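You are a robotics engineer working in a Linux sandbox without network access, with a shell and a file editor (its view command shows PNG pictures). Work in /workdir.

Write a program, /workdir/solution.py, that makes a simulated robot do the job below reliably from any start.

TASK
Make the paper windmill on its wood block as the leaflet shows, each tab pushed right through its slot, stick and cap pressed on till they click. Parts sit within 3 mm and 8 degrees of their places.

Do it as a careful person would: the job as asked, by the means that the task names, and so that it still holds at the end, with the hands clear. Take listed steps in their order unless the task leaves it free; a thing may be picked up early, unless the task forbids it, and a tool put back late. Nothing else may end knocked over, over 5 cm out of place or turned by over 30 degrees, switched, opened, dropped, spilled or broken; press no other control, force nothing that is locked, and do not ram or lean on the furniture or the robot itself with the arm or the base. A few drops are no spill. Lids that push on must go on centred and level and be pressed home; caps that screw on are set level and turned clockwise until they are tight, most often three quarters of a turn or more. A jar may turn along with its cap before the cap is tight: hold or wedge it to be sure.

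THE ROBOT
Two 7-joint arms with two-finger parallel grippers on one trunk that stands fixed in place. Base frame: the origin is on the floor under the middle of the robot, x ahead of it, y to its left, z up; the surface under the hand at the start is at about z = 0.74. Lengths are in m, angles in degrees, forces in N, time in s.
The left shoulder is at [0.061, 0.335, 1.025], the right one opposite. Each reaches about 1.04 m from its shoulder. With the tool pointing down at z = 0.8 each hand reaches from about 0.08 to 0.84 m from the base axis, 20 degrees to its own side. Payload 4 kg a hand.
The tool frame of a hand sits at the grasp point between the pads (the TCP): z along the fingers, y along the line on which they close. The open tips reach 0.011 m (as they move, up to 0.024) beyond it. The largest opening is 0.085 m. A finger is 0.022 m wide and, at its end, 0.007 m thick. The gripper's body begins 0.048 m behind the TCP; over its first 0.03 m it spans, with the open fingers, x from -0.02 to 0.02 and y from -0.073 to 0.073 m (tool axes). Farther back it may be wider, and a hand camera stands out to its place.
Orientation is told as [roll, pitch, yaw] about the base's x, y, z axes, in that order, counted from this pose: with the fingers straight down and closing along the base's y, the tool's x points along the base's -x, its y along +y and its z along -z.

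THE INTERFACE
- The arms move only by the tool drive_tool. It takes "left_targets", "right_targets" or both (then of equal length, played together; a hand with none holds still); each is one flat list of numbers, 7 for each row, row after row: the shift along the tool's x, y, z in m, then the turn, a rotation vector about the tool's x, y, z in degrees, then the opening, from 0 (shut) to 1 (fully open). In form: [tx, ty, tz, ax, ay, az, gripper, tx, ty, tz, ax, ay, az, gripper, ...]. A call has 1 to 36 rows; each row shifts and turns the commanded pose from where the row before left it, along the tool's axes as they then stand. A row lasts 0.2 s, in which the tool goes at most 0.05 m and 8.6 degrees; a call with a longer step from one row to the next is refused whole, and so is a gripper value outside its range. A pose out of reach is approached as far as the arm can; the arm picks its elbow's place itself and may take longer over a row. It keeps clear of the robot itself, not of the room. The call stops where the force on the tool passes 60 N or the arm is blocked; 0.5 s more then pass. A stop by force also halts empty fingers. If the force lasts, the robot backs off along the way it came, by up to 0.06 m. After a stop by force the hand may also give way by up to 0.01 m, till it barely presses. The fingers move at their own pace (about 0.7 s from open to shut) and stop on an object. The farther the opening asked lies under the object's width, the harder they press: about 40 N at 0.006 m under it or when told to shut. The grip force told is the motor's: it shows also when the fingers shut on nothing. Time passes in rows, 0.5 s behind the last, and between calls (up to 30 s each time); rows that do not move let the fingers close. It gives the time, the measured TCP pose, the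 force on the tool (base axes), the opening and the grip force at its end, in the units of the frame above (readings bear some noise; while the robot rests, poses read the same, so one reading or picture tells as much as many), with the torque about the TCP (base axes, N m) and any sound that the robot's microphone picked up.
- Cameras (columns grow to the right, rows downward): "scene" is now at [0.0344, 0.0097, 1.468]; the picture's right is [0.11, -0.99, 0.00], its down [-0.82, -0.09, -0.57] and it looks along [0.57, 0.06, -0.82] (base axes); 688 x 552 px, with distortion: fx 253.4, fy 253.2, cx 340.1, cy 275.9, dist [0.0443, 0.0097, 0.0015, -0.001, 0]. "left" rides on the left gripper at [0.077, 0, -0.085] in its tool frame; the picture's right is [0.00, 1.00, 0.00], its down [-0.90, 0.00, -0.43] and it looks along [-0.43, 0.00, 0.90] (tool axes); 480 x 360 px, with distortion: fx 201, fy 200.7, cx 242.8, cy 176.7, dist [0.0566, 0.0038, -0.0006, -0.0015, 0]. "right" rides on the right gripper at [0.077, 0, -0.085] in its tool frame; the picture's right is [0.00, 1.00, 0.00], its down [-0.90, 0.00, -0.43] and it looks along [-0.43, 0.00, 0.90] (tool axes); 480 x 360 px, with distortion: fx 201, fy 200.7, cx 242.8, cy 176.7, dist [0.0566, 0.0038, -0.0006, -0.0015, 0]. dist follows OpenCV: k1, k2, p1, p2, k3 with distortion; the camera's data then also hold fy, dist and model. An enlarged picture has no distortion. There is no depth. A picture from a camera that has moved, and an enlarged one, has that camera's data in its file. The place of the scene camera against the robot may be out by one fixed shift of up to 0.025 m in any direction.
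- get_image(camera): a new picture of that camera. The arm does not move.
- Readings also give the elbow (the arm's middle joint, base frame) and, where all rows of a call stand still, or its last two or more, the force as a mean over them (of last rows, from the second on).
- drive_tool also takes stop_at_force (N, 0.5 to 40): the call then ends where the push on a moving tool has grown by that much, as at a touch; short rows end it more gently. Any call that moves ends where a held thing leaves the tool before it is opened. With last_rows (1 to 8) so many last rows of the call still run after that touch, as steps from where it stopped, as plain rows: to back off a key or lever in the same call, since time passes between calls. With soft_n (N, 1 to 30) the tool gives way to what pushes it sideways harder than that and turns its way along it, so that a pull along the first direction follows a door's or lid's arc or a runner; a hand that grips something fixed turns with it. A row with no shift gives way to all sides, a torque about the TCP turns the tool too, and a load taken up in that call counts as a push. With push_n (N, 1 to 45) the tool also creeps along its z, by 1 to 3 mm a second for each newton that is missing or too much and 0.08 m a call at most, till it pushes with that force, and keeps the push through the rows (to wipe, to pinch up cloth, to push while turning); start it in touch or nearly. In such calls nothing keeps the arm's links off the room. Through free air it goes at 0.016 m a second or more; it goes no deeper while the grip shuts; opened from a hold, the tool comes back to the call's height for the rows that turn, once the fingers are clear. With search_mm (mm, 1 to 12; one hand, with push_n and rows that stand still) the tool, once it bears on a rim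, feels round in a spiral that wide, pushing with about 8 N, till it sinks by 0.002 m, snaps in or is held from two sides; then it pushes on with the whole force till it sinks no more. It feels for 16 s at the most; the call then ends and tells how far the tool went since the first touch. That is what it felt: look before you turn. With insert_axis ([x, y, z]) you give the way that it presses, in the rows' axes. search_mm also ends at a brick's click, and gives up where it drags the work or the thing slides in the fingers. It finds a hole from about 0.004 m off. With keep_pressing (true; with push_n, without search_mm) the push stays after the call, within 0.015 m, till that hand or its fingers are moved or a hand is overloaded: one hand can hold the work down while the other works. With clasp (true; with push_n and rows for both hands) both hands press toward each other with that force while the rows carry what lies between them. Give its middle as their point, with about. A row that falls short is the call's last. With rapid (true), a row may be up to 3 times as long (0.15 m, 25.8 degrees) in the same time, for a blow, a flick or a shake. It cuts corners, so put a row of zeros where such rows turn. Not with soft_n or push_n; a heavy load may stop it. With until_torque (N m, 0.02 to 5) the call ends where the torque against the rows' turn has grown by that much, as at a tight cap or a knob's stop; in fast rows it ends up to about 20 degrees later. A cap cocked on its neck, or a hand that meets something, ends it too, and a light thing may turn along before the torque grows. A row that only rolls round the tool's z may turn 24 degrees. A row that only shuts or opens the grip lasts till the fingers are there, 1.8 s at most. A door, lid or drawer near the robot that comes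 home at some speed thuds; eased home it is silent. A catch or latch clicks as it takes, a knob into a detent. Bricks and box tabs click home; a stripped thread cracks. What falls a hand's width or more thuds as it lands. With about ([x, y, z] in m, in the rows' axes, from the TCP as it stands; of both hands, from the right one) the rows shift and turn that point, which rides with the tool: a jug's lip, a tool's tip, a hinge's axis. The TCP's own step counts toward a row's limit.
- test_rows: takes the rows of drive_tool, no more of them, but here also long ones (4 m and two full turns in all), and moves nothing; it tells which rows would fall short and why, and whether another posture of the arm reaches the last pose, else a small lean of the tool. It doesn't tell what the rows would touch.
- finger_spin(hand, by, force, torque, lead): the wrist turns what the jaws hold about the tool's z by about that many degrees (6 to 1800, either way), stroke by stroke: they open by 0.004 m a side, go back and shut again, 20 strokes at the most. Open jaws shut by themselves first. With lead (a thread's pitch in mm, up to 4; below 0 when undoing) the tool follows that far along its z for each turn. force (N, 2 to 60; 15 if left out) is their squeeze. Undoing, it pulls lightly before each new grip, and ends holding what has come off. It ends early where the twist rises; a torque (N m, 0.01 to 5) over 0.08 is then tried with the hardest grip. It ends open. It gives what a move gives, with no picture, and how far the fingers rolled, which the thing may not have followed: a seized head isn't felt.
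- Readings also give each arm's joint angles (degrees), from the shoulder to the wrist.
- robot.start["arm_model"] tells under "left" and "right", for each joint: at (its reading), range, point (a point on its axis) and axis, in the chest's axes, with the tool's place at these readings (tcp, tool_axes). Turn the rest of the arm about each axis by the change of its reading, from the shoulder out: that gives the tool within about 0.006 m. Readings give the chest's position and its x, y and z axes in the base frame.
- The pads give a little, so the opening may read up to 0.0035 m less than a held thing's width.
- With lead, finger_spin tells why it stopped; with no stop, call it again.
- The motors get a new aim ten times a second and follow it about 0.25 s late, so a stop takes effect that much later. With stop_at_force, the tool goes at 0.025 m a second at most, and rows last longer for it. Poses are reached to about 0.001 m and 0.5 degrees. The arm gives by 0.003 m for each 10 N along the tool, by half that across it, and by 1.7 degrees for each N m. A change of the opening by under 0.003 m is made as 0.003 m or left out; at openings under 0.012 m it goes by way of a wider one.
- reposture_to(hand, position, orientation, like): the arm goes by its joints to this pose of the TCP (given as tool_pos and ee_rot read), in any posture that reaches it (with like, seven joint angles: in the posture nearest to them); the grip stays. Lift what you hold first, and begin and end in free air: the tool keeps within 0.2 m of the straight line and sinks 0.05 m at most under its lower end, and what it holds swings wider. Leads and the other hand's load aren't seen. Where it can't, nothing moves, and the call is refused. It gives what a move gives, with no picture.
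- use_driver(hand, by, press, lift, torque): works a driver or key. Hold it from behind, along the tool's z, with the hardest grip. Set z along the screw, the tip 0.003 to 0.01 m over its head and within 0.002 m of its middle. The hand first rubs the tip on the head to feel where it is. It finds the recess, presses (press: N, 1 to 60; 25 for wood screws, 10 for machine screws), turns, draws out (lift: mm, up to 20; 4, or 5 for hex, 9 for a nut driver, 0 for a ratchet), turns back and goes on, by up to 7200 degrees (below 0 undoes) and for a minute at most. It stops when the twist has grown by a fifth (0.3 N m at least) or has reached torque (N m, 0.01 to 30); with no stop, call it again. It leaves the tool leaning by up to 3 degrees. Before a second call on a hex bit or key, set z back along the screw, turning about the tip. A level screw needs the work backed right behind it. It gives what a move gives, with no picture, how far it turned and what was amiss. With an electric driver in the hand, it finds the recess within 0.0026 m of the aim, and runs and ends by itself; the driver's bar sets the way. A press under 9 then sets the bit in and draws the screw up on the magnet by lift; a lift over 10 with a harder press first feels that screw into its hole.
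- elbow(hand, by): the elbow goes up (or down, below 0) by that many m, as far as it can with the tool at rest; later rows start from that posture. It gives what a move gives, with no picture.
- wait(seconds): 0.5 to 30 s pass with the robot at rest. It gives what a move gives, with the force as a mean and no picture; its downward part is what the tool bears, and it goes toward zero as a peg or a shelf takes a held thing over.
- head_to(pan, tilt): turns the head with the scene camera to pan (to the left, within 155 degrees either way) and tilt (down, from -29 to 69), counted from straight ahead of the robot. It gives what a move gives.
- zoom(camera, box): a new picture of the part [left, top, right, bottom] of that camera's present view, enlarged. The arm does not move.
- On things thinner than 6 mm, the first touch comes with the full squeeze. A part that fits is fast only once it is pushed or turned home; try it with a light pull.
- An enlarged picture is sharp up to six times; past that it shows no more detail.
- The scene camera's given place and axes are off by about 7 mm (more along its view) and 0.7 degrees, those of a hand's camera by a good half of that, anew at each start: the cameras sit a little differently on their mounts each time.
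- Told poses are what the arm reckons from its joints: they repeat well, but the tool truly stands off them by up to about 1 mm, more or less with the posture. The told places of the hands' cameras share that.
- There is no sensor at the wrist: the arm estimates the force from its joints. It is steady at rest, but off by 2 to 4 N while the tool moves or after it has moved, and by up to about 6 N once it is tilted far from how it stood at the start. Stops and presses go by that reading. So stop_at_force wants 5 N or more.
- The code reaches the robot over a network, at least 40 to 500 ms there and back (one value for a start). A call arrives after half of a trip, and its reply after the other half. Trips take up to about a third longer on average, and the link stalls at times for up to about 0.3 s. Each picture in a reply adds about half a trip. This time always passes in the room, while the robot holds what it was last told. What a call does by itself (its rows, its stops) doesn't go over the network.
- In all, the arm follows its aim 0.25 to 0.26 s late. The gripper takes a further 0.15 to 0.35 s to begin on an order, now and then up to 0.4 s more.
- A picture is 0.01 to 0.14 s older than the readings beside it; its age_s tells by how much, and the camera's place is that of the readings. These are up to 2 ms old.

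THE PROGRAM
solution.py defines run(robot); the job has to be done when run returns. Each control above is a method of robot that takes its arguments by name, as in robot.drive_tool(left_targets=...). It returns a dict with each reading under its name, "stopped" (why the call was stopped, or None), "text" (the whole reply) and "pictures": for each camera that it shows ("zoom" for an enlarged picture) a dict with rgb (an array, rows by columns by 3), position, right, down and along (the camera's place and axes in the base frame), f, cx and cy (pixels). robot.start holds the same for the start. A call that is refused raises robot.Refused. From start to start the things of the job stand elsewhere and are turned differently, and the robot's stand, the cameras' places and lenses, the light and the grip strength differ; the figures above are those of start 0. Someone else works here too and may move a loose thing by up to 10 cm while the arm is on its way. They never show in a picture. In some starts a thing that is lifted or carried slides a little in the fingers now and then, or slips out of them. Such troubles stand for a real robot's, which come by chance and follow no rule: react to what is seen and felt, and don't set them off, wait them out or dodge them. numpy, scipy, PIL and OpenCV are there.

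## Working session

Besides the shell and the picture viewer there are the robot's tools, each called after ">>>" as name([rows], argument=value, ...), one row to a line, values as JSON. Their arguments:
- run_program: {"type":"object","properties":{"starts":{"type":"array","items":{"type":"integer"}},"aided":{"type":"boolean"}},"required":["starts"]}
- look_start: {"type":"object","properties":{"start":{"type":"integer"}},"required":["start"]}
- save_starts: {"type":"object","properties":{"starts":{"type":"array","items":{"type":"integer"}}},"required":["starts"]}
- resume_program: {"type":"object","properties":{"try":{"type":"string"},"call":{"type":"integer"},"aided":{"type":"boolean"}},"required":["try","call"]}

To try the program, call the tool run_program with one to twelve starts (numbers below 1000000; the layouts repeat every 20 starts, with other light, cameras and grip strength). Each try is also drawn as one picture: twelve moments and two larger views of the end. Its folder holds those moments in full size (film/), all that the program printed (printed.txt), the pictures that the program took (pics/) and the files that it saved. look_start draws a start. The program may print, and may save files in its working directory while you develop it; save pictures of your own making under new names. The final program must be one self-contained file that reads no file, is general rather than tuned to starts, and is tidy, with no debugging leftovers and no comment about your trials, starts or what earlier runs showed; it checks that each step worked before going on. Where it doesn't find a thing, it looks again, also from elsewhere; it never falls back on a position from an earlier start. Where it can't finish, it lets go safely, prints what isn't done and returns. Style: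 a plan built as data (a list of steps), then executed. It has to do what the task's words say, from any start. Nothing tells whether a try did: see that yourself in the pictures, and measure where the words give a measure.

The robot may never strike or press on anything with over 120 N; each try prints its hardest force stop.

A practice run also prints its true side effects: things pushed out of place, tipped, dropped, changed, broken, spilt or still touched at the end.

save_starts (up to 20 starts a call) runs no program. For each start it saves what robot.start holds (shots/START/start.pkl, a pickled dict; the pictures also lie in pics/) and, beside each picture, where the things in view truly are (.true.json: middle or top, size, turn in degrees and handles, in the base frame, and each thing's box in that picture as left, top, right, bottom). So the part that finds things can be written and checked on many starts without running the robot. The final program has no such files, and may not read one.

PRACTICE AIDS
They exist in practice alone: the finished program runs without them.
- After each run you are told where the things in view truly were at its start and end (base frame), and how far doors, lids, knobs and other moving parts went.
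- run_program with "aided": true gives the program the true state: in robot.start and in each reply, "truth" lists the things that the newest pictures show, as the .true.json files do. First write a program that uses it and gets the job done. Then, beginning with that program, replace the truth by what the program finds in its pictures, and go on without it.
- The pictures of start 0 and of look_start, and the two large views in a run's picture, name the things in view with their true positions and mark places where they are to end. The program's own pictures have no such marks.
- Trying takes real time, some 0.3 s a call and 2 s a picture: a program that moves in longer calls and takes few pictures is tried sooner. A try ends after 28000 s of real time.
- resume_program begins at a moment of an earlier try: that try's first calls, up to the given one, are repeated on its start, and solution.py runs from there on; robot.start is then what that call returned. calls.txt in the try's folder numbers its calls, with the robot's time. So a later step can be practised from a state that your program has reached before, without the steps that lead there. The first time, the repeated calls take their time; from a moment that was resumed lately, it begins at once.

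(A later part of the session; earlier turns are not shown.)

```bash
cd /workdir && cat src/c_vision.py
```

```text
# ---------------------------------------------------------------- the kit

# The card, in its own axes: u runs from the middle along the cut of a vane, v is a quarter turn on.
SLOT_AT, SLOT_HALF = (20.0, 10.7), (4.6, 8.1)
CHECKER_CORNERS = [(23.5, 23.5), (23.45, 70.3), (70.4, 23.5)]
VANE_HINGE, VANE_LENGTH, CARD_THICK, CARD_CORNER, CHECKER = 43.8, 35.9, 1.0, 139.5, 46.9
# Regions of it, by their least and greatest (u, v), and the angle of a vane whose tab is right through.
STRIP, TIP, SHUT_ANGLE = ((5, -41), (125, -3)), ((82, 3), (122, 58)), 80.0

# The stick, along its length from the middle, and the handle, along its length from the end with the pegs.
STICK_HALF, STICK_THICK, STICK_HOLES, STICK_PIN, PIN_LENGTH = (74.6, 9.0), 2.3, (18.0, 58.0), -61.75, 34.7
PIN_WIDTH = 4.0
HANDLE_PEG = 11.7

# The board's fixtures, from the middle of the card on its pad: middle, half sizes and azimuth.
BOARD_TOP, TABLE_TOP, BLOCK_TOP, RAIL_TOP = -25.0, -36.0, 15.0, -12.7
FIXTURES = [((0, -120, -30.5), (170, 420, 5.5), 0), ((0, 0, -13), (52, 52, 12), 45), ((0, -300, -5), (24, 85, 20), 0),
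            ((-54, 165, -19), (4, 20, 6), 0), ((49.5, 165, -19), (4, 20, 6), 0),
            ((0, 240, -21), (2, 2, 5), 0), ((-70, 240, -21), (2, 2, 5), 0)]

# `bare` is how much of a part's foot the fingers leave free.
Kind = namedtuple("Kind", "name width height bare")
BEAD, CAP = Kind("bead", 18.0, 12.0, 2.0), Kind("cap", 16.0, 18.0, 4.0)
# How high above the stick the second bead and the cap come to rest.
BEAD_REST, CAP_REST = BEAD.height + CARD_THICK, 2 * BEAD.height + CARD_THICK

# A bead or the cap as seen: its middle, and whether it is "upright", "upside down" or "lying" along an azimuth.
Part = namedtuple("Part", "kind middle stance azimuth")


def quarter_turned(frame, quarters):
    return Frame(frame.origin, frame.axes @ turned(UP * 90 * quarters))


def ridge_of(vane_angle):
    """Where the hinge between a vane and its tip is, as (u, z)."""
    return vec(VANE_HINGE, 0) + VANE_LENGTH * polar(vane_angle)


def tip_plane(vane, vane_angle, tip_angle):
    """The frame of a tip with both hinges at these angles; its points keep the (u, v) that they have on the flat card."""
    slope = vane_angle + tip_angle
    u, z = ridge_of(vane_angle) - (VANE_HINGE + VANE_LENGTH) * polar(slope)
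    return Frame(within(vane, u, 0, z), vane.axes @ turned(vec(0, -slope, 0)))


def turned_nearest(card, azimuth):
    """The same card, counted from the vane that points most nearly that way."""
    return quarter_turned(card, round(wrap(azimuth - facing(card)) / 90))


# ---------------------------------------------------------------- finding things in pictures

def grid(half, grain):
    n = np.round(np.broadcast_to(half, 2) / grain).astype(int)
    return np.meshgrid(np.arange(-n[0], n[0] + 1) * grain, np.arange(-n[1], n[1] + 1) * grain)


def soft(depth, grain):
    """A shape from how deep each point lies inside it, with edges one grain wide."""
    return np.clip(0.5 + depth / grain, 0, 1)


def peak(before, top, after):
    return (before - after) / (2 * (before - 2 * top + after) - 1e-9)


def match(view, frame, shape, half, channel, slack, grain, either_sign=False):
    """Slide a shape over the frame's plane by up to `slack`; returns its best place and the correlation there."""
    plan = view.plan(frame.origin, np.add(half, slack), grain, frame.axes)
    pattern = soft(shape(*grid(half, grain)), grain).astype(np.float32)
    if not plan.seen.any():
        return frame.origin, 0.0
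    image = np.where(plan.seen, channel(plan.rgb), np.median(channel(plan.rgb)[plan.seen]))
    image = image + 1e-3 * (np.indices(image.shape).sum(0) % 2)
    scores = cv2.matchTemplate(image.astype(np.float32), pattern, cv2.TM_CCOEFF_NORMED)
    scores = np.abs(scores) if either_sign else scores
    row, column = np.unravel_index(scores.argmax(), scores.shape)
    if not (0 < row < scores.shape[0] - 1 and 0 < column < scores.shape[1] - 1):
        return frame.origin, 0.0
    place = plan.point(column + peak(*scores[row, column - 1:column + 2]) + pattern.shape[1] // 2,
                       row + peak(*scores[row - 1:row + 2, column]) + pattern.shape[0] // 2)
    return place, scores[row, column]


def search(view, near, azimuths, shape, half, channel, slack, grain):
    """The best level frame for a shape among these azimuths, and the correlation there."""
    found = [match(view, level_frame(near, a), shape, half, channel, slack, grain) for a in azimuths]
    scores = [score for _, score in found]
    best = int(np.argmax(scores))
    fine = peak(*scores[best - 1:best + 2]) * (azimuths[1] - azimuths[0]) if 0 < best < len(scores) - 1 else 0
    return level_frame(found[best][0], azimuths[best] + fine), scores[best]


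def ink(rgb):
    """1 where the picture is much less blue than the card, 0 on the card."""
    return np.clip((0.75 - rgb[..., 2] / max(np.percentile(rgb[..., 2], 80), 1)) / 0.35, 0, 1)


def red_ink(rgb):
    return np.clip((rgb[..., 0] - rgb[..., 2]) / (rgb[..., 0] + rgb[..., 2] + 10) / 0.3, 0, 1)


def brightness(rgb):
    return rgb[..., 0] / 255


def pale(rgb):
    """1 on pale wood, 0 on the board and on dark wood."""
    return np.clip((rgb[..., 1] / max(np.percentile(rgb[..., 1], 90), 1) - 0.5) / 0.3, 0, 1)


def warmth(rgb):
    """Greater on pale wood than on the card or the board."""
    r, g, b = np.moveaxis(rgb, -1, 0) + 1
    return np.clip((g / r - 0.7) / 0.15, 0, 1) * (0.12 + (r - b) / (r + b))


def greenness(rgb):
    return rgb[..., 1] / 255


def colour_of(kind, rgb):
    """Above 0 where the picture has the colour of a bead or of the cap."""
    r, g, b = np.moveaxis(rgb, -1, 0)
    if kind is BEAD:
        return np.minimum((b - g) / (b + g + 15) - 0.12, (b - r) / (b + r + 15) - 0.1)
    return np.minimum((g - b) / (g + b + 15) - 0.42, g / (r + 15) - 0.5)


def slot_shape(u, v):
    return np.minimum(SLOT_HALF[0] - np.abs(u), SLOT_HALF[1] - np.abs(v))


def corner_shape(u, v):
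    return np.abs(u) - np.abs(v)


def hub_shape(x, y):
    return np.max([slot_shape(u - SLOT_AT[0], v - SLOT_AT[1]) for u, v in ((x, y), (y, -x), (-x, -y), (-y, x))], 0)


def stick_shape(x, y):
    return STICK_HALF[1] - np.hypot(np.maximum(np.abs(x) - STICK_HALF[0] + STICK_HALF[1], 0), y)


def hole_shape(x, y):
    return np.hypot(x, y) - 2.2


def find_hub(view, near, slack):
    """The card's frame from its four slots, sought on the level of `near`; its turn is known up to quarter turns."""
    card, score = max((search(view, near, np.arange(0, 90, 4.5), hub_shape, 28, channel, slack, 0.8) for channel in (ink, red_ink)),
                      key=lambda found: found[1])
    return card if score > 0.5 else None


def card_marks(view, card, slack):
    """The slots and checker corners that are in view: their places on the card and in the picture."""
    marks = []
    for quarter, spot in product(range(4), [SLOT_AT, *CHECKER_CORNERS]):
        axes = quarter_turned(card, quarter).axes
        frame = Frame(within(Frame(card.origin, axes), *spot), axes)
        if not view.plan(frame.origin, 8, 8, axes).seen.all():
            continue
        point, score = (match(view, frame, slot_shape, np.add(SLOT_HALF, 2.5), ink, slack, 0.25) if spot == SLOT_AT else
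                        match(view, frame, corner_shape, 5.5, brightness, slack, 0.25, either_sign=True))
        if score > 0.75:
            marks.append((turned(UP * 90 * quarter) @ vec(*spot, 0), view.project(point)))
    return marks


def fit_card(views, guesses, calibrate=False, level=True):
    """The card's frame from pictures of it, and with `calibrate` also how the camera sits on its hand."""
    card, mount = guesses[0], views[0].mount

    def unpack(x):
        return Frame(card.origin + x[:3], turned(x[3:6] * vec(not level, not level, 1)) @ card.axes), mount + x[6:] * calibrate

    def misfit(x):
        frame, seat = unpack(x)
        errors = []
        for view, seen in zip(views, marks):
            points = frame.origin + np.array([spot for spot, _ in seen]) @ frame.axes.T
            scale = np.linalg.norm(frame.origin - view.origin) / view.matrix[0, 0]
            errors += list((view.remounted(seat).project(points) - np.array([pixel for _, pixel in seen])).ravel() * scale)
        return np.r_[errors, x * 1e-3]

    for slack in (4.5, 2.0):
        marks = [card_marks(view, guess, slack) for view, guess in zip(views, guesses)]
        if min(map(len, marks)) < 4:
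            raise Failed("too little of the card is in view")
        fit = least_squares(misfit, np.zeros(12), loss="soft_l1", f_scale=0.3)
        card, mount = unpack(fit.x)
        views, guesses = [view.remounted(mount) for view in views], [card] * len(views)
    if np.median(np.abs(fit.fun[:-12])) > 0.6:
        raise Failed("the pictures of the card do not agree")
    return card, mount


@lru_cache(maxsize=None)
def checker_pairs(region, reach):
    """Pairs of points on the card that mirror each other in an edge of its pattern; the first ones are all of one shade."""
    pairs = []
    for line, along, off, side in product(range(-1, 4), np.arange(-70, 140, 3.0), np.linspace(reach / 5, reach, 4), (1, -1)):
        shade = np.sin(np.pi * along / CHECKER) * (-1) ** line
        across = line * CHECKER + np.sign(shade) * vec(off, -off) * np.sqrt(2)
        pair = np.column_stack([across + along, side * (across - along)]) / 2
        if abs(shade) > 0.15 and (region[0] < pair).all() and (pair < region[1]).all() and np.abs(pair).sum(1).max() < CARD_CORNER - 3:
            pairs.append(pair)
    return np.array(pairs)


def chequered(view, frame, region, reach):
    """How well a region of the card shows its pattern if it lies in that frame: 1, or -1 with the shades swapped."""
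    pixels = view.project(frame.origin + checker_pairs(region, reach) @ frame.axes[:, :2].T)
    one, other = ndimage.map_coordinates(view.rgb[..., 0], pixels.T[::-1], float, order=1, cval=np.nan)
    return np.nan_to_num(np.tanh((one - other) / (one + other + 10) / 0.04)).mean()


def strips_seen(view, card, reach):
    """The same for the four strips that never fold; a quarter turn swaps their shades."""
    return np.mean([chequered(view, quarter_turned(card, quarter), STRIP, reach) * (-1) ** quarter for quarter in range(4)])


def find_wheel(view, guess, shade):
    """The frame of the card on the pin, flat or folded and perhaps a little tilted, within a quarter turn of `guess`."""
    def frame(x):
        return Frame(guess.origin + flat(x), turned(flat(x[2:])) @ turned(UP * (facing(guess) + x[4])))

    def misfit(x, reach=2):
        return -shade * strips_seen(view, frame(x), reach)

    def fit(tilt):
        x = min((vec(0, 0, *tilt, turn) for turn in range(-90, 90, 2)), key=lambda x: misfit(x, 6))
        for reach in (6, 2):
            simplex = x + np.r_[np.zeros((1, 5)), np.eye(5)] * reach / 3
            x = minimize(misfit, x, (reach,), "Nelder-Mead", options={"initial_simplex": simplex, "xatol": 0.05, "fatol": 0.01}).x
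        return x

    best = min(map(fit, ((0, 0), (3, 0), (-3, 0), (0, 3), (0, -3))), key=misfit)
    note("wheel", best, -misfit(best))
    return frame(best) if misfit(best) < -0.28 else None


def fold_angle(view, vane):
    """The angle of a vane whose tab is in its slot, from where its tip is seen; 0 if the tip is not seen there."""
    angles = np.arange(66.0, 89.0)
    scores = np.array([abs(chequered(view, tip_plane(vane, a, 149.3 - 0.52 * (a - SHUT_ANGLE)), TIP, 2.5)) for a in angles])
    return angles[scores > scores.max() - 0.04].mean() if scores.max() > 0.75 else 0.0


def fold_angles(view, wheel):
    return np.array([fold_angle(view, quarter_turned(wheel, number)) for number in range(4)])


def stands_creased(view, vane):
    """Whether the vane and its tip both stand up, ready to be rolled into the slot."""
    best = max((abs(chequered(view, tip_plane(vane, *angles), TIP, 4)), angles) for angles in product(range(34, 62, 2), range(34, 112, 3)))
    note("creased", *best)
    return best[0] > 0.9


def find_holes(view, stick, slack):
    """The stick's frame, on its top face, from its two holes; their spacing tells how far away it is."""
    for channel in (greenness, warmth):
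        found = [match(view, Frame(within(stick, x, 0), stick.axes), hole_shape, 4.5, channel, slack, 0.1) for x in STICK_HOLES]
        (near, far), scores = zip(*found)
        scale = (STICK_HOLES[1] - STICK_HOLES[0]) / np.linalg.norm(far - near)
        if min(scores) > 0.7 and abs(scale - 1) < 0.15:
            near, far = (view.origin + (hole - view.origin) * scale for hole in (near, far))
            return level_frame(near - unit(far - near) * STICK_HOLES[0], azimuth_of(far - near))
    return None


def find_stick(view, near, slack):
    """The stick's frame wherever it lies within `slack` of `near`; x runs from the pin to the holes."""
    for channel in (pale, warmth):
        stick, score = search(view, near, np.arange(0, 180, 3.0), stick_shape, np.add(STICK_HALF, 6), channel, slack, 1.2)
        found = score > 0.55 and (find_holes(view, stick, 7) or find_holes(view, quarter_turned(stick, 2), 7))
        if found:
            return found
    return None


def edge(view, frame, u, v, towards, reach, lanes):
    """Near (u, v), where the picture brightens most on a way that runs at the angle `towards` in the frame."""
    plan = view.plan(within(frame, u, v), (reach, lanes[1]), 0.1, frame.axes @ turned(UP * towards))
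    profile = greenness(plan.rgb)[np.abs(plan.y[:, 0]) >= lanes[0]].mean(0)
    return plan.point(np.argmax(ndimage.gaussian_filter1d(profile, 4, order=1, mode="nearest")), plan.middle[1])


def find_handle(view, guess):
    """The frame of the handle's top at its end with the pegs; x runs along the handle."""
    def shape(x, y):
        return np.minimum(x + 12, 5 - np.abs(y))

    frame, score = search(view, within(guess, 12, 0), facing(guess) + np.arange(-15, 16, 3.0), shape, (24, 10), greenness, 30, 0.8)
    frame = Frame(edge(view, frame, -12, 0, 0, 20, (2.6, 4.2)), frame.axes)
    near, far = ((edge(view, frame, u, -5, 90, 2.5, (0, 4)) + edge(view, frame, u, 5, -90, 2.5, (0, 4))) / 2 for u in (5, 60))
    frame = level_frame(near, azimuth_of(far - near))
    return Frame(edge(view, frame, -5, 0, 0, 3, (2.6, 4.2)), frame.axes) if score > 0.7 else None


def find_pin(view, stick):
    """The foot of the pin, from the round end of the stick beside it."""
    def shape(x, y):
        return stick_shape(x + STICK_PIN, y)

    pin, score = match(view, Frame(within(stick, STICK_PIN, 0), stick.axes), shape, (16, 13), greenness, 5, 0.15)
    return pin if score > 0.7 else None


def blobs(view, kind, near, half, grain):
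    """Patches with the colour and about the size of a bead or the cap, as (middle, mask, plan), nearest first."""
    plan = view.plan(near, half, grain)
    mask = ndimage.binary_opening((colour_of(kind, plan.rgb) > 0) & plan.seen, iterations=max(1, int(0.8 / grain)))
    labels, count = ndimage.label(mask)
    found = []
    for label in range(1, count + 1):
        points = np.argwhere(labels == label)[:, ::-1]
        if 60 < len(points) * grain ** 2 < 1200:
            hull = cv2.fillConvexPoly(np.zeros(mask.shape, np.uint8), cv2.convexHull(points), 1) > 0
            found.append((plan.point(*ndimage.center_of_mass(hull)[::-1]), hull, plan))
    return sorted(found, key=lambda blob: np.linalg.norm(blob[0] - near))


def describe(view, kind, middle):
    """How a bead or the cap stands, from a picture taken straight above it."""
    found = blobs(view, kind, middle, 20, 0.15)
    if not found:
        return None
    _, hull, plan = found[0]
    points = np.argwhere(hull)[:, ::-1].astype(np.float32)
    if hull.sum() > 0.87 * np.pi * cv2.minEnclosingCircle(points)[1] ** 2:
        row, column = ndimage.center_of_mass(hull)
        radius = np.hypot(plan.x - plan.x[0, int(column)], plan.y - plan.y[int(row), 0])
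        holed = np.median(plan.rgb[radius < 1.2].sum(-1)) < 0.6 * np.median(plan.rgb[abs(radius - 5) < 1].sum(-1))
        return Part(kind, middle, "upside down" if kind is CAP and holed else "upright", 0.0)
    _, (length, breadth), azimuth = cv2.minAreaRect(points)
    return Part(kind, middle, "lying", azimuth if (length > breadth) == (kind.height > kind.width) else azimuth + 90)
```

```bash
cd /workdir && cat src/d_job.py
```

```text
# ---------------------------------------------------------------- the work place

PARKED = Pose(vec(400, -450, 1050), attitude(0, 0, 90), 85.0)
TABLE_HEIGHT = 740.0
# With this lean, a hand's camera looks straight down on what is between the fingertips.
LEAN, PLACING_AZIMUTH = 37.0, 100.0
# A part is taken with one of these leans and put down with the other, which gives it a quarter turn.
TURNING_LEANS, TURNING_BACK = (55.0, -35.0), 5.0


def insist(found, what):
    if found is None:
        raise Failed(f"{what} was not found")
    return found


class Job:
    """The two hands and what has been found out about the work so far."""

    def __init__(self, robot):
        self.link = Link(robot)
        self.left, self.right = Hand(self.link, "left"), Hand(self.link, "right")
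        self.board = self.card = self.hub = self.handle = self.stick = self.pin = None
        self.loose, self.creased, self.shade, self.hold, self.forward = [], set(), 1, None, 0.0
        self.handle_height, self.clicks_before = np.inf, 0

    @property
    def clear_height(self):
        return self.board.origin[2] + 105

    def floor_under(self, point):
        """The height of the table, the fixture or the flat card under a point."""
        tops = [middle[2] + half[2] for middle, half, azimuth in FIXTURES + [((0, 0, 0), (95, 95, 0), 0)] * (self.hub is None)
                if (np.abs(relative(level_frame(vec(*middle), azimuth), relative(self.board, point))) < np.add(half, 3))[:2].all()]
        return self.board.origin[2] + max([TABLE_TOP, *tops])

    def obstacles(self, floor, apart_from):
        """What stands above the level `floor`, as boxes; a loose part at `apart_from` is left out."""
        boxes = [Box(level_frame(within(self.board, *middle), facing(self.board) + azimuth), half) for middle, half, azimuth in FIXTURES]
        boxes.append(Box(level_frame(self.card.origin - UP * 30, facing(self.card) + 45), (101, 101, 30 + 41 * bool(self.creased))))
        boxes += [Box(level_frame(part.middle, turn), (9, 3.8, 9)) for part in self.loose for turn in (0, 45, 90, 135)
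                  if np.linalg.norm(flat(part.middle - apart_from)) > 12]
        return [box for box in boxes if box.frame.origin[2] + box.half[2] > floor + 0.5]

    def look_down(self, hand, point, rot, radius, distance=175.0):
        """An enlarged picture of a point from straight above it."""
        goal = hand.viewpoint(point + UP * distance, rot, 85.0 if distance > 200 else 60.0)
        near = np.linalg.norm(flat(goal.tip - hand.pose.tip)) < 100 and np.linalg.norm(rotvec_of(rot @ hand.rot.T)) < 10
        hand.travel(goal, -np.inf if near else self.clear_height)
        return hand.look(point, radius)

    def surveys(self):
        """Wide pictures of the place of the loose parts first, then of the rest of the table."""
        for x, y, azimuth in ((0, 200, 90), (30, 230, 130), (0, -20, 90), (0, -240, 90), (-60, 200, 60)):
            eye = within(self.board, x, y, 350)
            self.left.travel(self.left.viewpoint(eye, attitude(azimuth, 14)), self.clear_height)
            view = self.left.snap()
            under = at_height(eye, self.board.origin[2] + BOARD_TOP + 7)
            self.loose = [Part(kind, middle, None, 0.0) for kind in (BEAD, CAP) for middle, _, _ in blobs(view, kind, under, 280, 1.0)
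                          if self.pin is None or np.linalg.norm(flat(view.towards(middle, self.pin[2] + 15) - self.pin)) > 25]
            yield view


def calibrate(hand, card, attitudes, height):
    """Look at the card from several sides, to learn where it is and how the camera sits on the hand."""
    views, guesses = [], []
    for rot in attitudes:
        pose = hand.viewpoint(card.origin, rot)
        _, down, along = hand.eye(pose)[1].T
        hand.travel(shifted(pose, -220 * unit(along - 0.15 * down)), height)
        view = hand.look(card.origin, 85)
        found = find_hub(view, card.origin, 45)
        if found is not None:
            card = turned_nearest(found, facing(card))
            views.append(view)
            guesses.append(card)
    if len(views) < len(attitudes) - 1:
        raise Failed(f"the {hand.side} camera did not see the card")
    card, hand.mount = fit_card(views, guesses, calibrate=True)
    return card


def sight_card(job):
    """Roughly where the card lies, from the head or else from the left hand."""
    near = vec(500, 60, TABLE_HEIGHT - TABLE_TOP)
    for box in ([190, 190, 490, 380], [100, 130, 400, 370], [290, 130, 590, 370]):
        card = find_hub(View(job.link.call("zoom", camera="scene", box=box)["pictures"]["zoom"]), near, 250)
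        if card is not None:
            return card
    for y in (0, 150, -150):
        card = find_hub(job.look_down(job.left, near + vec(0, y, 0), attitude(110, 20), 200, 300), near + vec(0, y, 0), 200)
        if card is not None:
            return card
    raise Failed("the card was not found")


def find_work(job):
    job.right.travel(PARKED)
    card = turned_nearest(sight_card(job), -45)
    job.left.joints.left_bound = card.origin[1] + 440
    job.card = calibrate(job.left, card, [attitude(90, 30, 0), attitude(0, 0, 90), attitude(0, 0, 0), attitude(0, 0, -90), attitude(80, 35)], -np.inf)
    job.board = level_frame(job.card.origin, facing(job.card) + 45)


# ---------------------------------------------------------------- the stick

def see_handle(job, lean):
    handle = job.handle or level_frame(within(job.board, 0, -308, BLOCK_TOP), facing(job.board) - 90)
    for distance, radius in ((175, 45), (260, 90), (175, 45)):
        view = job.look_down(job.left, within(handle, 32, 0), attitude(facing(handle) + 180, lean), radius, distance)
        found = find_handle(view, handle)
        if found is not None and distance < 200 and np.linalg.norm(found.origin - handle.origin) < 10:
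            return found
        handle = found or handle
    raise Failed("the handle was not found")


def stick_on(handle):
    return Frame(within(handle, HANDLE_PEG - STICK_HOLES[0], 0, STICK_THICK), handle.axes)


def stick_grip(stick, lean, depth):
    """The hand across the stick between its holes, its lowest corner `depth` under the stick's top."""
    rot = attitude(facing(stick) + 180, lean)
    return Pose(within(stick, 30, 0, -depth) + 11 * rot[:, 0], rot, 12.0)


def lay_stick_back(job, stick, rest):
    """Carry a stick that lies astray back to its rails, by its pin."""
    def grip(frame, turn, gap=0.0):
        return Pose(within(frame, STICK_PIN, 0, PIN_LENGTH - 12), attitude(facing(frame) + turn, 0), gap)

    hand = job.left
    turn = max(range(0, 360, 30), key=lambda turn: hand.joints.ease(grip(stick, turn), grip(rest, turn)))
    ready = opened(grip(stick, turn), 24)
    hand.travel(shifted(ready, UP * 20), job.clear_height)
    hand.bear_down(ready, 4)
    hand.take(0, PIN_WIDTH, "the pin")
    # It may lie partly under the card's rim.
    hand.rise(14, 5)
    hand.go(shifted(hand.pose, 30 * unit(flat(stick.origin - job.card.origin))), step=8)
    hand.travel(shifted(grip(rest, turn), UP * 8), job.clear_height)
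    hand.feel(shifted(grip(rest, turn), -UP * 3))
    hand.rise(1)
    hand.release(24)
    hand.rise(30)


def see_stick(job):
    """The stick's frame on its rails, to which it is brought back if it has left them."""
    rest = level_frame(within(job.board, 2, 165, RAIL_TOP + STICK_THICK), facing(job.board))
    for _ in range(3):
        sightings = (find_stick(view, at_height(view.origin, rest.origin[2]), 130) for view in job.surveys())
        stick = insist(next(filter(None, sightings), None), "the stick")
        note("stick seen", relative(rest, stick.origin), facing(stick))
        if np.linalg.norm(stick.origin - rest.origin) < 8 and abs(wrap(facing(stick) - facing(rest))) < 8:
            return stick
        lay_stick_back(job, stick, rest)
    raise Failed("the stick could not be laid back on its rails")


def set_stick(job):
    """Take the stick and set its holes over the handle's pegs."""
    hand = job.left
    stick = see_stick(job)
    rough = stick_on(level_frame(within(job.board, 0, -308, BLOCK_TOP), facing(job.board) - 90))
    lean = max((15, 20, 25, 30, 35), key=lambda a: min(hand.joints.ease(stick_grip(stick, a, 0), stick_grip(rough, a, 0)), 25) - a / 4)
    job.handle = job.handle or see_handle(job, lean)
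    view = job.look_down(hand, within(stick, 38, 0), attitude(facing(stick) + 180, lean), 40, 165)
    stick = insist(find_holes(view, stick, 12), "the stick")
    note("stick", stick.origin, facing(stick), "lean", lean)
    grip = stick_grip(stick, lean, STICK_THICK + 2)
    hand.settle(shifted(opened(grip, 30), UP * 10))
    hand.bear_down(opened(grip, 30), 3)
    hand.take(grip.gap, 2 * STICK_HALF[1], "the stick")
    held, goal, job.clicks_before = hand.pose, stick_on(job.handle), job.link.clicks
    hand.rise(20, 5)
    for miss in ((0, 0), (0.5, 0), (-0.5, 0)):
        hand.travel(shifted(carrying(held, stick, goal), goal.axes @ vec(0, 36, 22)), goal.origin[2] + 22)
        guess = carried(stick, held, hand.pose)
        stick, held = insist(find_holes(hand.look(within(guess, 38, 0), 35), guess, 8), "the stick in the hand"), hand.pose
        note("in hand", relative(guess, stick.origin), facing(stick) - facing(guess))
        stick = stick._replace(origin=at_height(stick.origin, guess.origin[2]))
        seat = shifted(carrying(held, stick, goal), goal.axes @ vec(*miss, 0))
        hand.settle(shifted(seat, UP * 8))
        left = hand.bear_down(seat)
        note("stick down", hand.pose.tip - seat.tip, hand.reading("wrist_force"), job.link.clicks)
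        if left < 3.9:
            hand.rise(0.5)
            hand.release(28)
            hand.rise(12)
            return
        hand.rise(15, 5)
    raise Failed("the stick did not go over the pegs")


def press_stick(job):
    stick = stick_on(job.handle)
    press_home(job, within(stick, 38, 0), job.left.rot, "the stick")


def locate_pin(job):
    stick = stick_on(job.handle)
    for azimuth in (PLACING_AZIMUTH, PLACING_AZIMUTH + 30):
        job.pin = find_pin(job.look_down(job.left, within(stick, STICK_PIN, 0), attitude(azimuth, LEAN), 30), stick)
        if job.pin is not None:
            note("pin", job.pin, relative(stick, job.pin))
            return
    raise Failed("the pin was not found")


def press_home(job, top, rot, what):
    """Press straight down with the shut fingers until it has clicked; `top` is where the pressed spot ends up."""
    hand, home, lag = job.left, Pose(top + 11 * rot[:, 0], rot, 0.0), np.zeros(3)
    hand.grip(0)
    hand.settle(shifted(home, UP * 8))
    # The arm gives, so each push adds to the one before; their sum is taken back along the same line.
    for depth in (5, 7, 8.5, 10):
        goal = Pose(home.tip - UP * depth, hand.rot, 0.0)
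        stopped = hand.move(goal, goal, goal, step=2.5)
        lag = 0 * lag if stopped else lag + goal.tip - hand.pose.tip
        note("press", depth, hand.pose.tip - home.tip, hand.reading("wrist_force"), job.link.clicks)
        if job.link.clicks > job.clicks_before:
            break
    hand.go(shifted(hand.pose, -lag), shifted(hand.pose, UP * 30 - lag), step=6)
    note("pressed", hand.pose.tip - home.tip)
    if job.link.clicks == job.clicks_before:
        raise Failed(f"{what} did not click")


# ---------------------------------------------------------------- the handle

def handle_pose(job, height, gap=0.0, along=0.0, across=0.0):
    """The right hand near the handle's free end, its lowest corner at that height over the handle's top."""
    rot = attitude(facing(job.handle), 20)
    return Pose(within(job.handle, 150 + along, across, height) + 11 * rot[:, 0], rot, gap)


def lay_handle_back(job):
    """Push the handle against the head of its pocket and work its free end down into the other one."""
    hand = job.right
    hand.go(handle_pose(job, 20), handle_pose(job, 20, 30), step=8)
    hand.settle(handle_pose(job, -3, 30))
    hand.grip(4)
    hand.go(*(handle_pose(job, height, 4, along, across) for height, along, across in
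              ((-3, -9, 0), (-9, -9, 0), (-9, -9, 4), (-9, -9, -4), (-9, -9, 0), (-6, -3, 0))), step=1.5)
    hand.release(30)
    hand.rise(30)


def hold_handle(job):
    """Press the handle into its pockets, since a side push on the pin would lever it out; feel that it lies in them."""
    hand = job.right
    for _ in range(3):
        if not hand.pressing:
            hand.travel(handle_pose(job, 9), job.clear_height)
            hand.press(8)
        job.handle_height = min(job.handle_height, hand.pose.tip[2])
        note("handle", hand.pose.tip - handle_pose(job, 0).tip, hand.pose.tip[2] - job.handle_height, hand.reading("wrist_force"))
        if hand.pose.tip[2] < job.handle_height + 1.8:
            return
        let_handle_go(job)
        lay_handle_back(job)
    raise Failed("the handle has come out of its pocket")


def let_handle_go(job):
    if job.right.pressing:
        job.right.rise(35, 6)


# ---------------------------------------------------------------- the beads and the cap

def part_grip(job, part, azimuth, lean, back=0.0, lift=0.0):
    """The hand on a part, its lowest corner `back` from the part's middle towards the wrist."""
    rot, side = attitude(azimuth, lean), np.sign(lean)
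    corner = at_height(part.middle, job.floor_under(part.middle) + part.kind.bare + lift) + side * back * heading(azimuth)
    return Pose(corner + side * 11 * rot[:, 0], rot, part.kind.width - 6)


def best_grip(job, part, stances, backs=(0, 3, 6)):
    """Among these (azimuth, lean), the grip with most room for hand and arm: (merit, pose, azimuth, lean)."""
    boxes, rated = job.obstacles(job.floor_under(part.middle), part.middle), []
    for azimuth, lean in stances:
        grips = {(back, lift): part_grip(job, part, azimuth, lean, back, lift) for back in backs for lift in (0, 2.5)}
        room, grip = max(((min(clearance(opened(grip, part.kind.width + 10), boxes), 4) - (back - backs[0]) / 6 - lift / 3, grip)
                          for (back, lift), grip in grips.items()), key=lambda rating: rating[0])
        ease = job.left.joints.ease(grip, shifted(grip, UP * 60))
        rated.append((min(room, ease / 4) + min(ease, 30) / 30 - abs(wrap(azimuth - PLACING_AZIMUTH)) / 400, grip, azimuth, lean))
    return max(rated, key=lambda rating: rating[0])


def upright_grip(job, part):
    return best_grip(job, part, [(azimuth, LEAN) for azimuth in range(-180, 180, 15)])


def inspect(job, part):
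    """Look at a part from straight above, to learn exactly where and how it stands."""
    rot, near = upright_grip(job, part)[1].rot, part.middle
    for radius in (28, 60, 28):
        near = at_height(near, job.floor_under(near) + 8)
        view = job.look_down(job.left, near, rot, radius)
        found = blobs(view, part.kind, near, radius, 0.25)
        if found and radius < 30 and np.linalg.norm(found[0][0] - near) < 8:
            seen = insist(describe(view, part.kind, found[0][0]), f"the {part.kind.name}")
            height = part.kind.width if seen.stance == "lying" else part.kind.height
            return seen._replace(middle=at_height(seen.middle, job.floor_under(seen.middle) + height / 2))
        near = found[0][0] if found else near
    raise Failed(f"the {part.kind.name} was not found")


def find_part(job, kind):
    """The loose part of this kind that is easiest to take."""
    for _ in job.surveys():
        found = [part for part in job.loose if part.kind is kind]
        if found:
            return inspect(job, max(found, key=lambda part: upright_grip(job, part)[0]))
    raise Failed(f"the {kind.name} was not found")


def take(job, part, grip):
    """Shut the fingers on a part and lift it."""
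    hand, ready = job.left, opened(grip, part.kind.width + 10)
    near = np.linalg.norm(flat(ready.tip - hand.pose.tip)) < 30 and np.linalg.norm(rotvec_of(ready.rot @ hand.rot.T)) < 5
    hand.travel(shifted(ready, UP * 20), -np.inf if near else job.clear_height)
    if hand.feel(ready, step=4):
        raise Failed(f"something is in the way beside the {part.kind.name}")
    hand.settle(ready)
    hand.take(grip.gap, part.kind.width, f"the {part.kind.name}")
    note("take", hand.pose.tip - grip.tip, hand.width)
    hand.rise(30)
    return hand.taken_at


def turning_place(job, part):
    """A free spot on the board, and an azimuth, at which the hand can lean far either way."""
    rated = []
    for x, y in product((-120, 0, 90), (-160, 215, 265)):
        spot = part._replace(middle=within(job.board, x, y, BOARD_TOP + 8))
        boxes = job.obstacles(spot.middle[2] - 8, part.middle)
        for azimuth in range(0, 360, 30):
            grips = [opened(part_grip(job, spot, azimuth, lean, TURNING_BACK), 45) for lean in TURNING_LEANS]
            if min(clearance(grip, boxes) for grip in grips) > 8 and clearance(Pose(spot.middle, DOWNWARD, 20.0), boxes) > 8:
                rated.append((min(job.left.joints.ease(*grips), 25) - np.linalg.norm(spot.middle - part.middle) / 100, spot, azimuth))
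    if not rated:
        raise Failed(f"there is no room to turn the {part.kind.name} over")
    return max(rated, key=lambda rating: rating[0])[1:]


def set_aside(job, part, grip, lean):
    """Take a part and put it down on a free spot with that lean; returns the part as it then stands, and its turn."""
    hand = job.left
    spot, azimuth = turning_place(job, part)
    held, rot = take(job, part, grip), attitude(azimuth, lean)
    down = Pose(spot.middle + rot @ held.rot.T @ (held.tip - part.middle), rot, held.gap)
    lowest = min(outline(down)[:, 2].min(), spot.middle[2] - max(part.kind.height, part.kind.width) / 2)
    down = shifted(down, UP * (job.floor_under(spot.middle) - lowest))
    hand.travel(shifted(down, UP * 6), job.clear_height)
    hand.feel(shifted(down, -UP * 3), 8)
    hand.rise(1)
    hand.release(part.kind.width + 10)
    hand.rise(30)
    return inspect(job, spot), rot @ held.rot.T


def stand_up(job, part):
    """Turn a part over, a quarter turn at a time, until it stands upright."""
    top = None
    for _ in range(6):
        if part.stance == "upright":
            return part
        lying = part.stance == "lying"
        azimuths, top = ((part.azimuth, part.azimuth + 180), top) if lying else (range(0, 360, 15), -UP)
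        stances = [(a, lean) for a in azimuths for lean in TURNING_LEANS if top is None or not lying or heading(a) @ top * lean > 0]
        merit, grip, _, lean = best_grip(job, part, stances, (TURNING_BACK,))
        end_lean = sum(TURNING_LEANS) - lean
        if merit < 1:
            _, grip, _, end_lean = best_grip(job, part, list(product(azimuths, (10, 25))))
        note("turn", merit, lean, end_lean)
        part, turn = set_aside(job, part, grip, end_lean)
        top = None if top is None else turn @ top
    raise Failed(f"the {part.kind.name} could not be stood upright")


def see_held(job, part, held):
    """Where the middle of the part in the hand now is."""
    hand = job.left
    guess = carried(level_frame(part.middle, 0), held, hand.pose).origin
    top = guess + UP * (part.kind.height / 2 - 1)
    found = blobs(hand.look(top, 22), part.kind, top, 16, 0.15)
    if not found or not hand.holds(part.kind.width):
        raise Failed(f"the {part.kind.name} has slipped out of the fingers")
    note("held", found[0][0] - top, found[0][1].sum() * 0.15 ** 2)
    return at_height(found[0][0], guess[2])


def on_pin(job, view, kind, rest):
    """Whether such a part is seen on the pin; its middle tells where the pin now stands."""
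    top = job.pin + UP * (rest + kind.height - 1)
    found = [middle for middle, _, _ in blobs(view, kind, top, 16, 0.2) if np.linalg.norm(middle - top) < 3.5]
    note("on pin", [(b[0] - top, b[1].sum() * 0.04) for b in blobs(view, kind, top, 16, 0.2)])
    job.pin = at_height(found[0], job.pin[2]) if found else job.pin
    return bool(found)


def thread_part(job, kind, rest):
    """Put a part on the pin; its foot ends `rest` above the stick."""
    hand, job.clicks_before = job.left, job.link.clicks
    part = stand_up(job, find_part(job, kind))
    held = take(job, part, upright_grip(job, part)[1])
    seat = job.pin + UP * (rest + kind.height / 2)
    entry = PIN_LENGTH - rest
    rot = attitude(PLACING_AZIMUTH, LEAN)
    goal = Pose(seat + rot @ held.rot.T @ (held.tip - part.middle), rot, held.gap)
    hand.travel(shifted(goal, UP * (entry + 8)), job.clear_height)
    hand.settle(shifted(goal, UP * (entry + 6)))
    goal = shifted(hand.pose, seat - see_held(job, part, held))
    hand.settle(shifted(goal, UP * (entry + 2)))
    left = hand.bear_down(shifted(goal, UP * (entry - 5)))
    note("entered", left, hand.pose.tip - goal.tip - UP * entry, hand.reading("wrist_force"))
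    if left > 3:
        raise Failed(f"the {kind.name} did not go on the pin")
    touched = hand.feel(shifted(hand.pose, UP * (goal.tip[2] + 1.3 - hand.pose.tip[2])), 12, 3)
    note("down", touched, hand.pose.tip - goal.tip, hand.reading("wrist_force"), job.link.clicks)
    hand.release(kind.width + 5)
    hand.rise(45)
    if not on_pin(job, hand.look(seat, 22), kind, rest):
        raise Failed(f"the {kind.name} is not on the pin")
```

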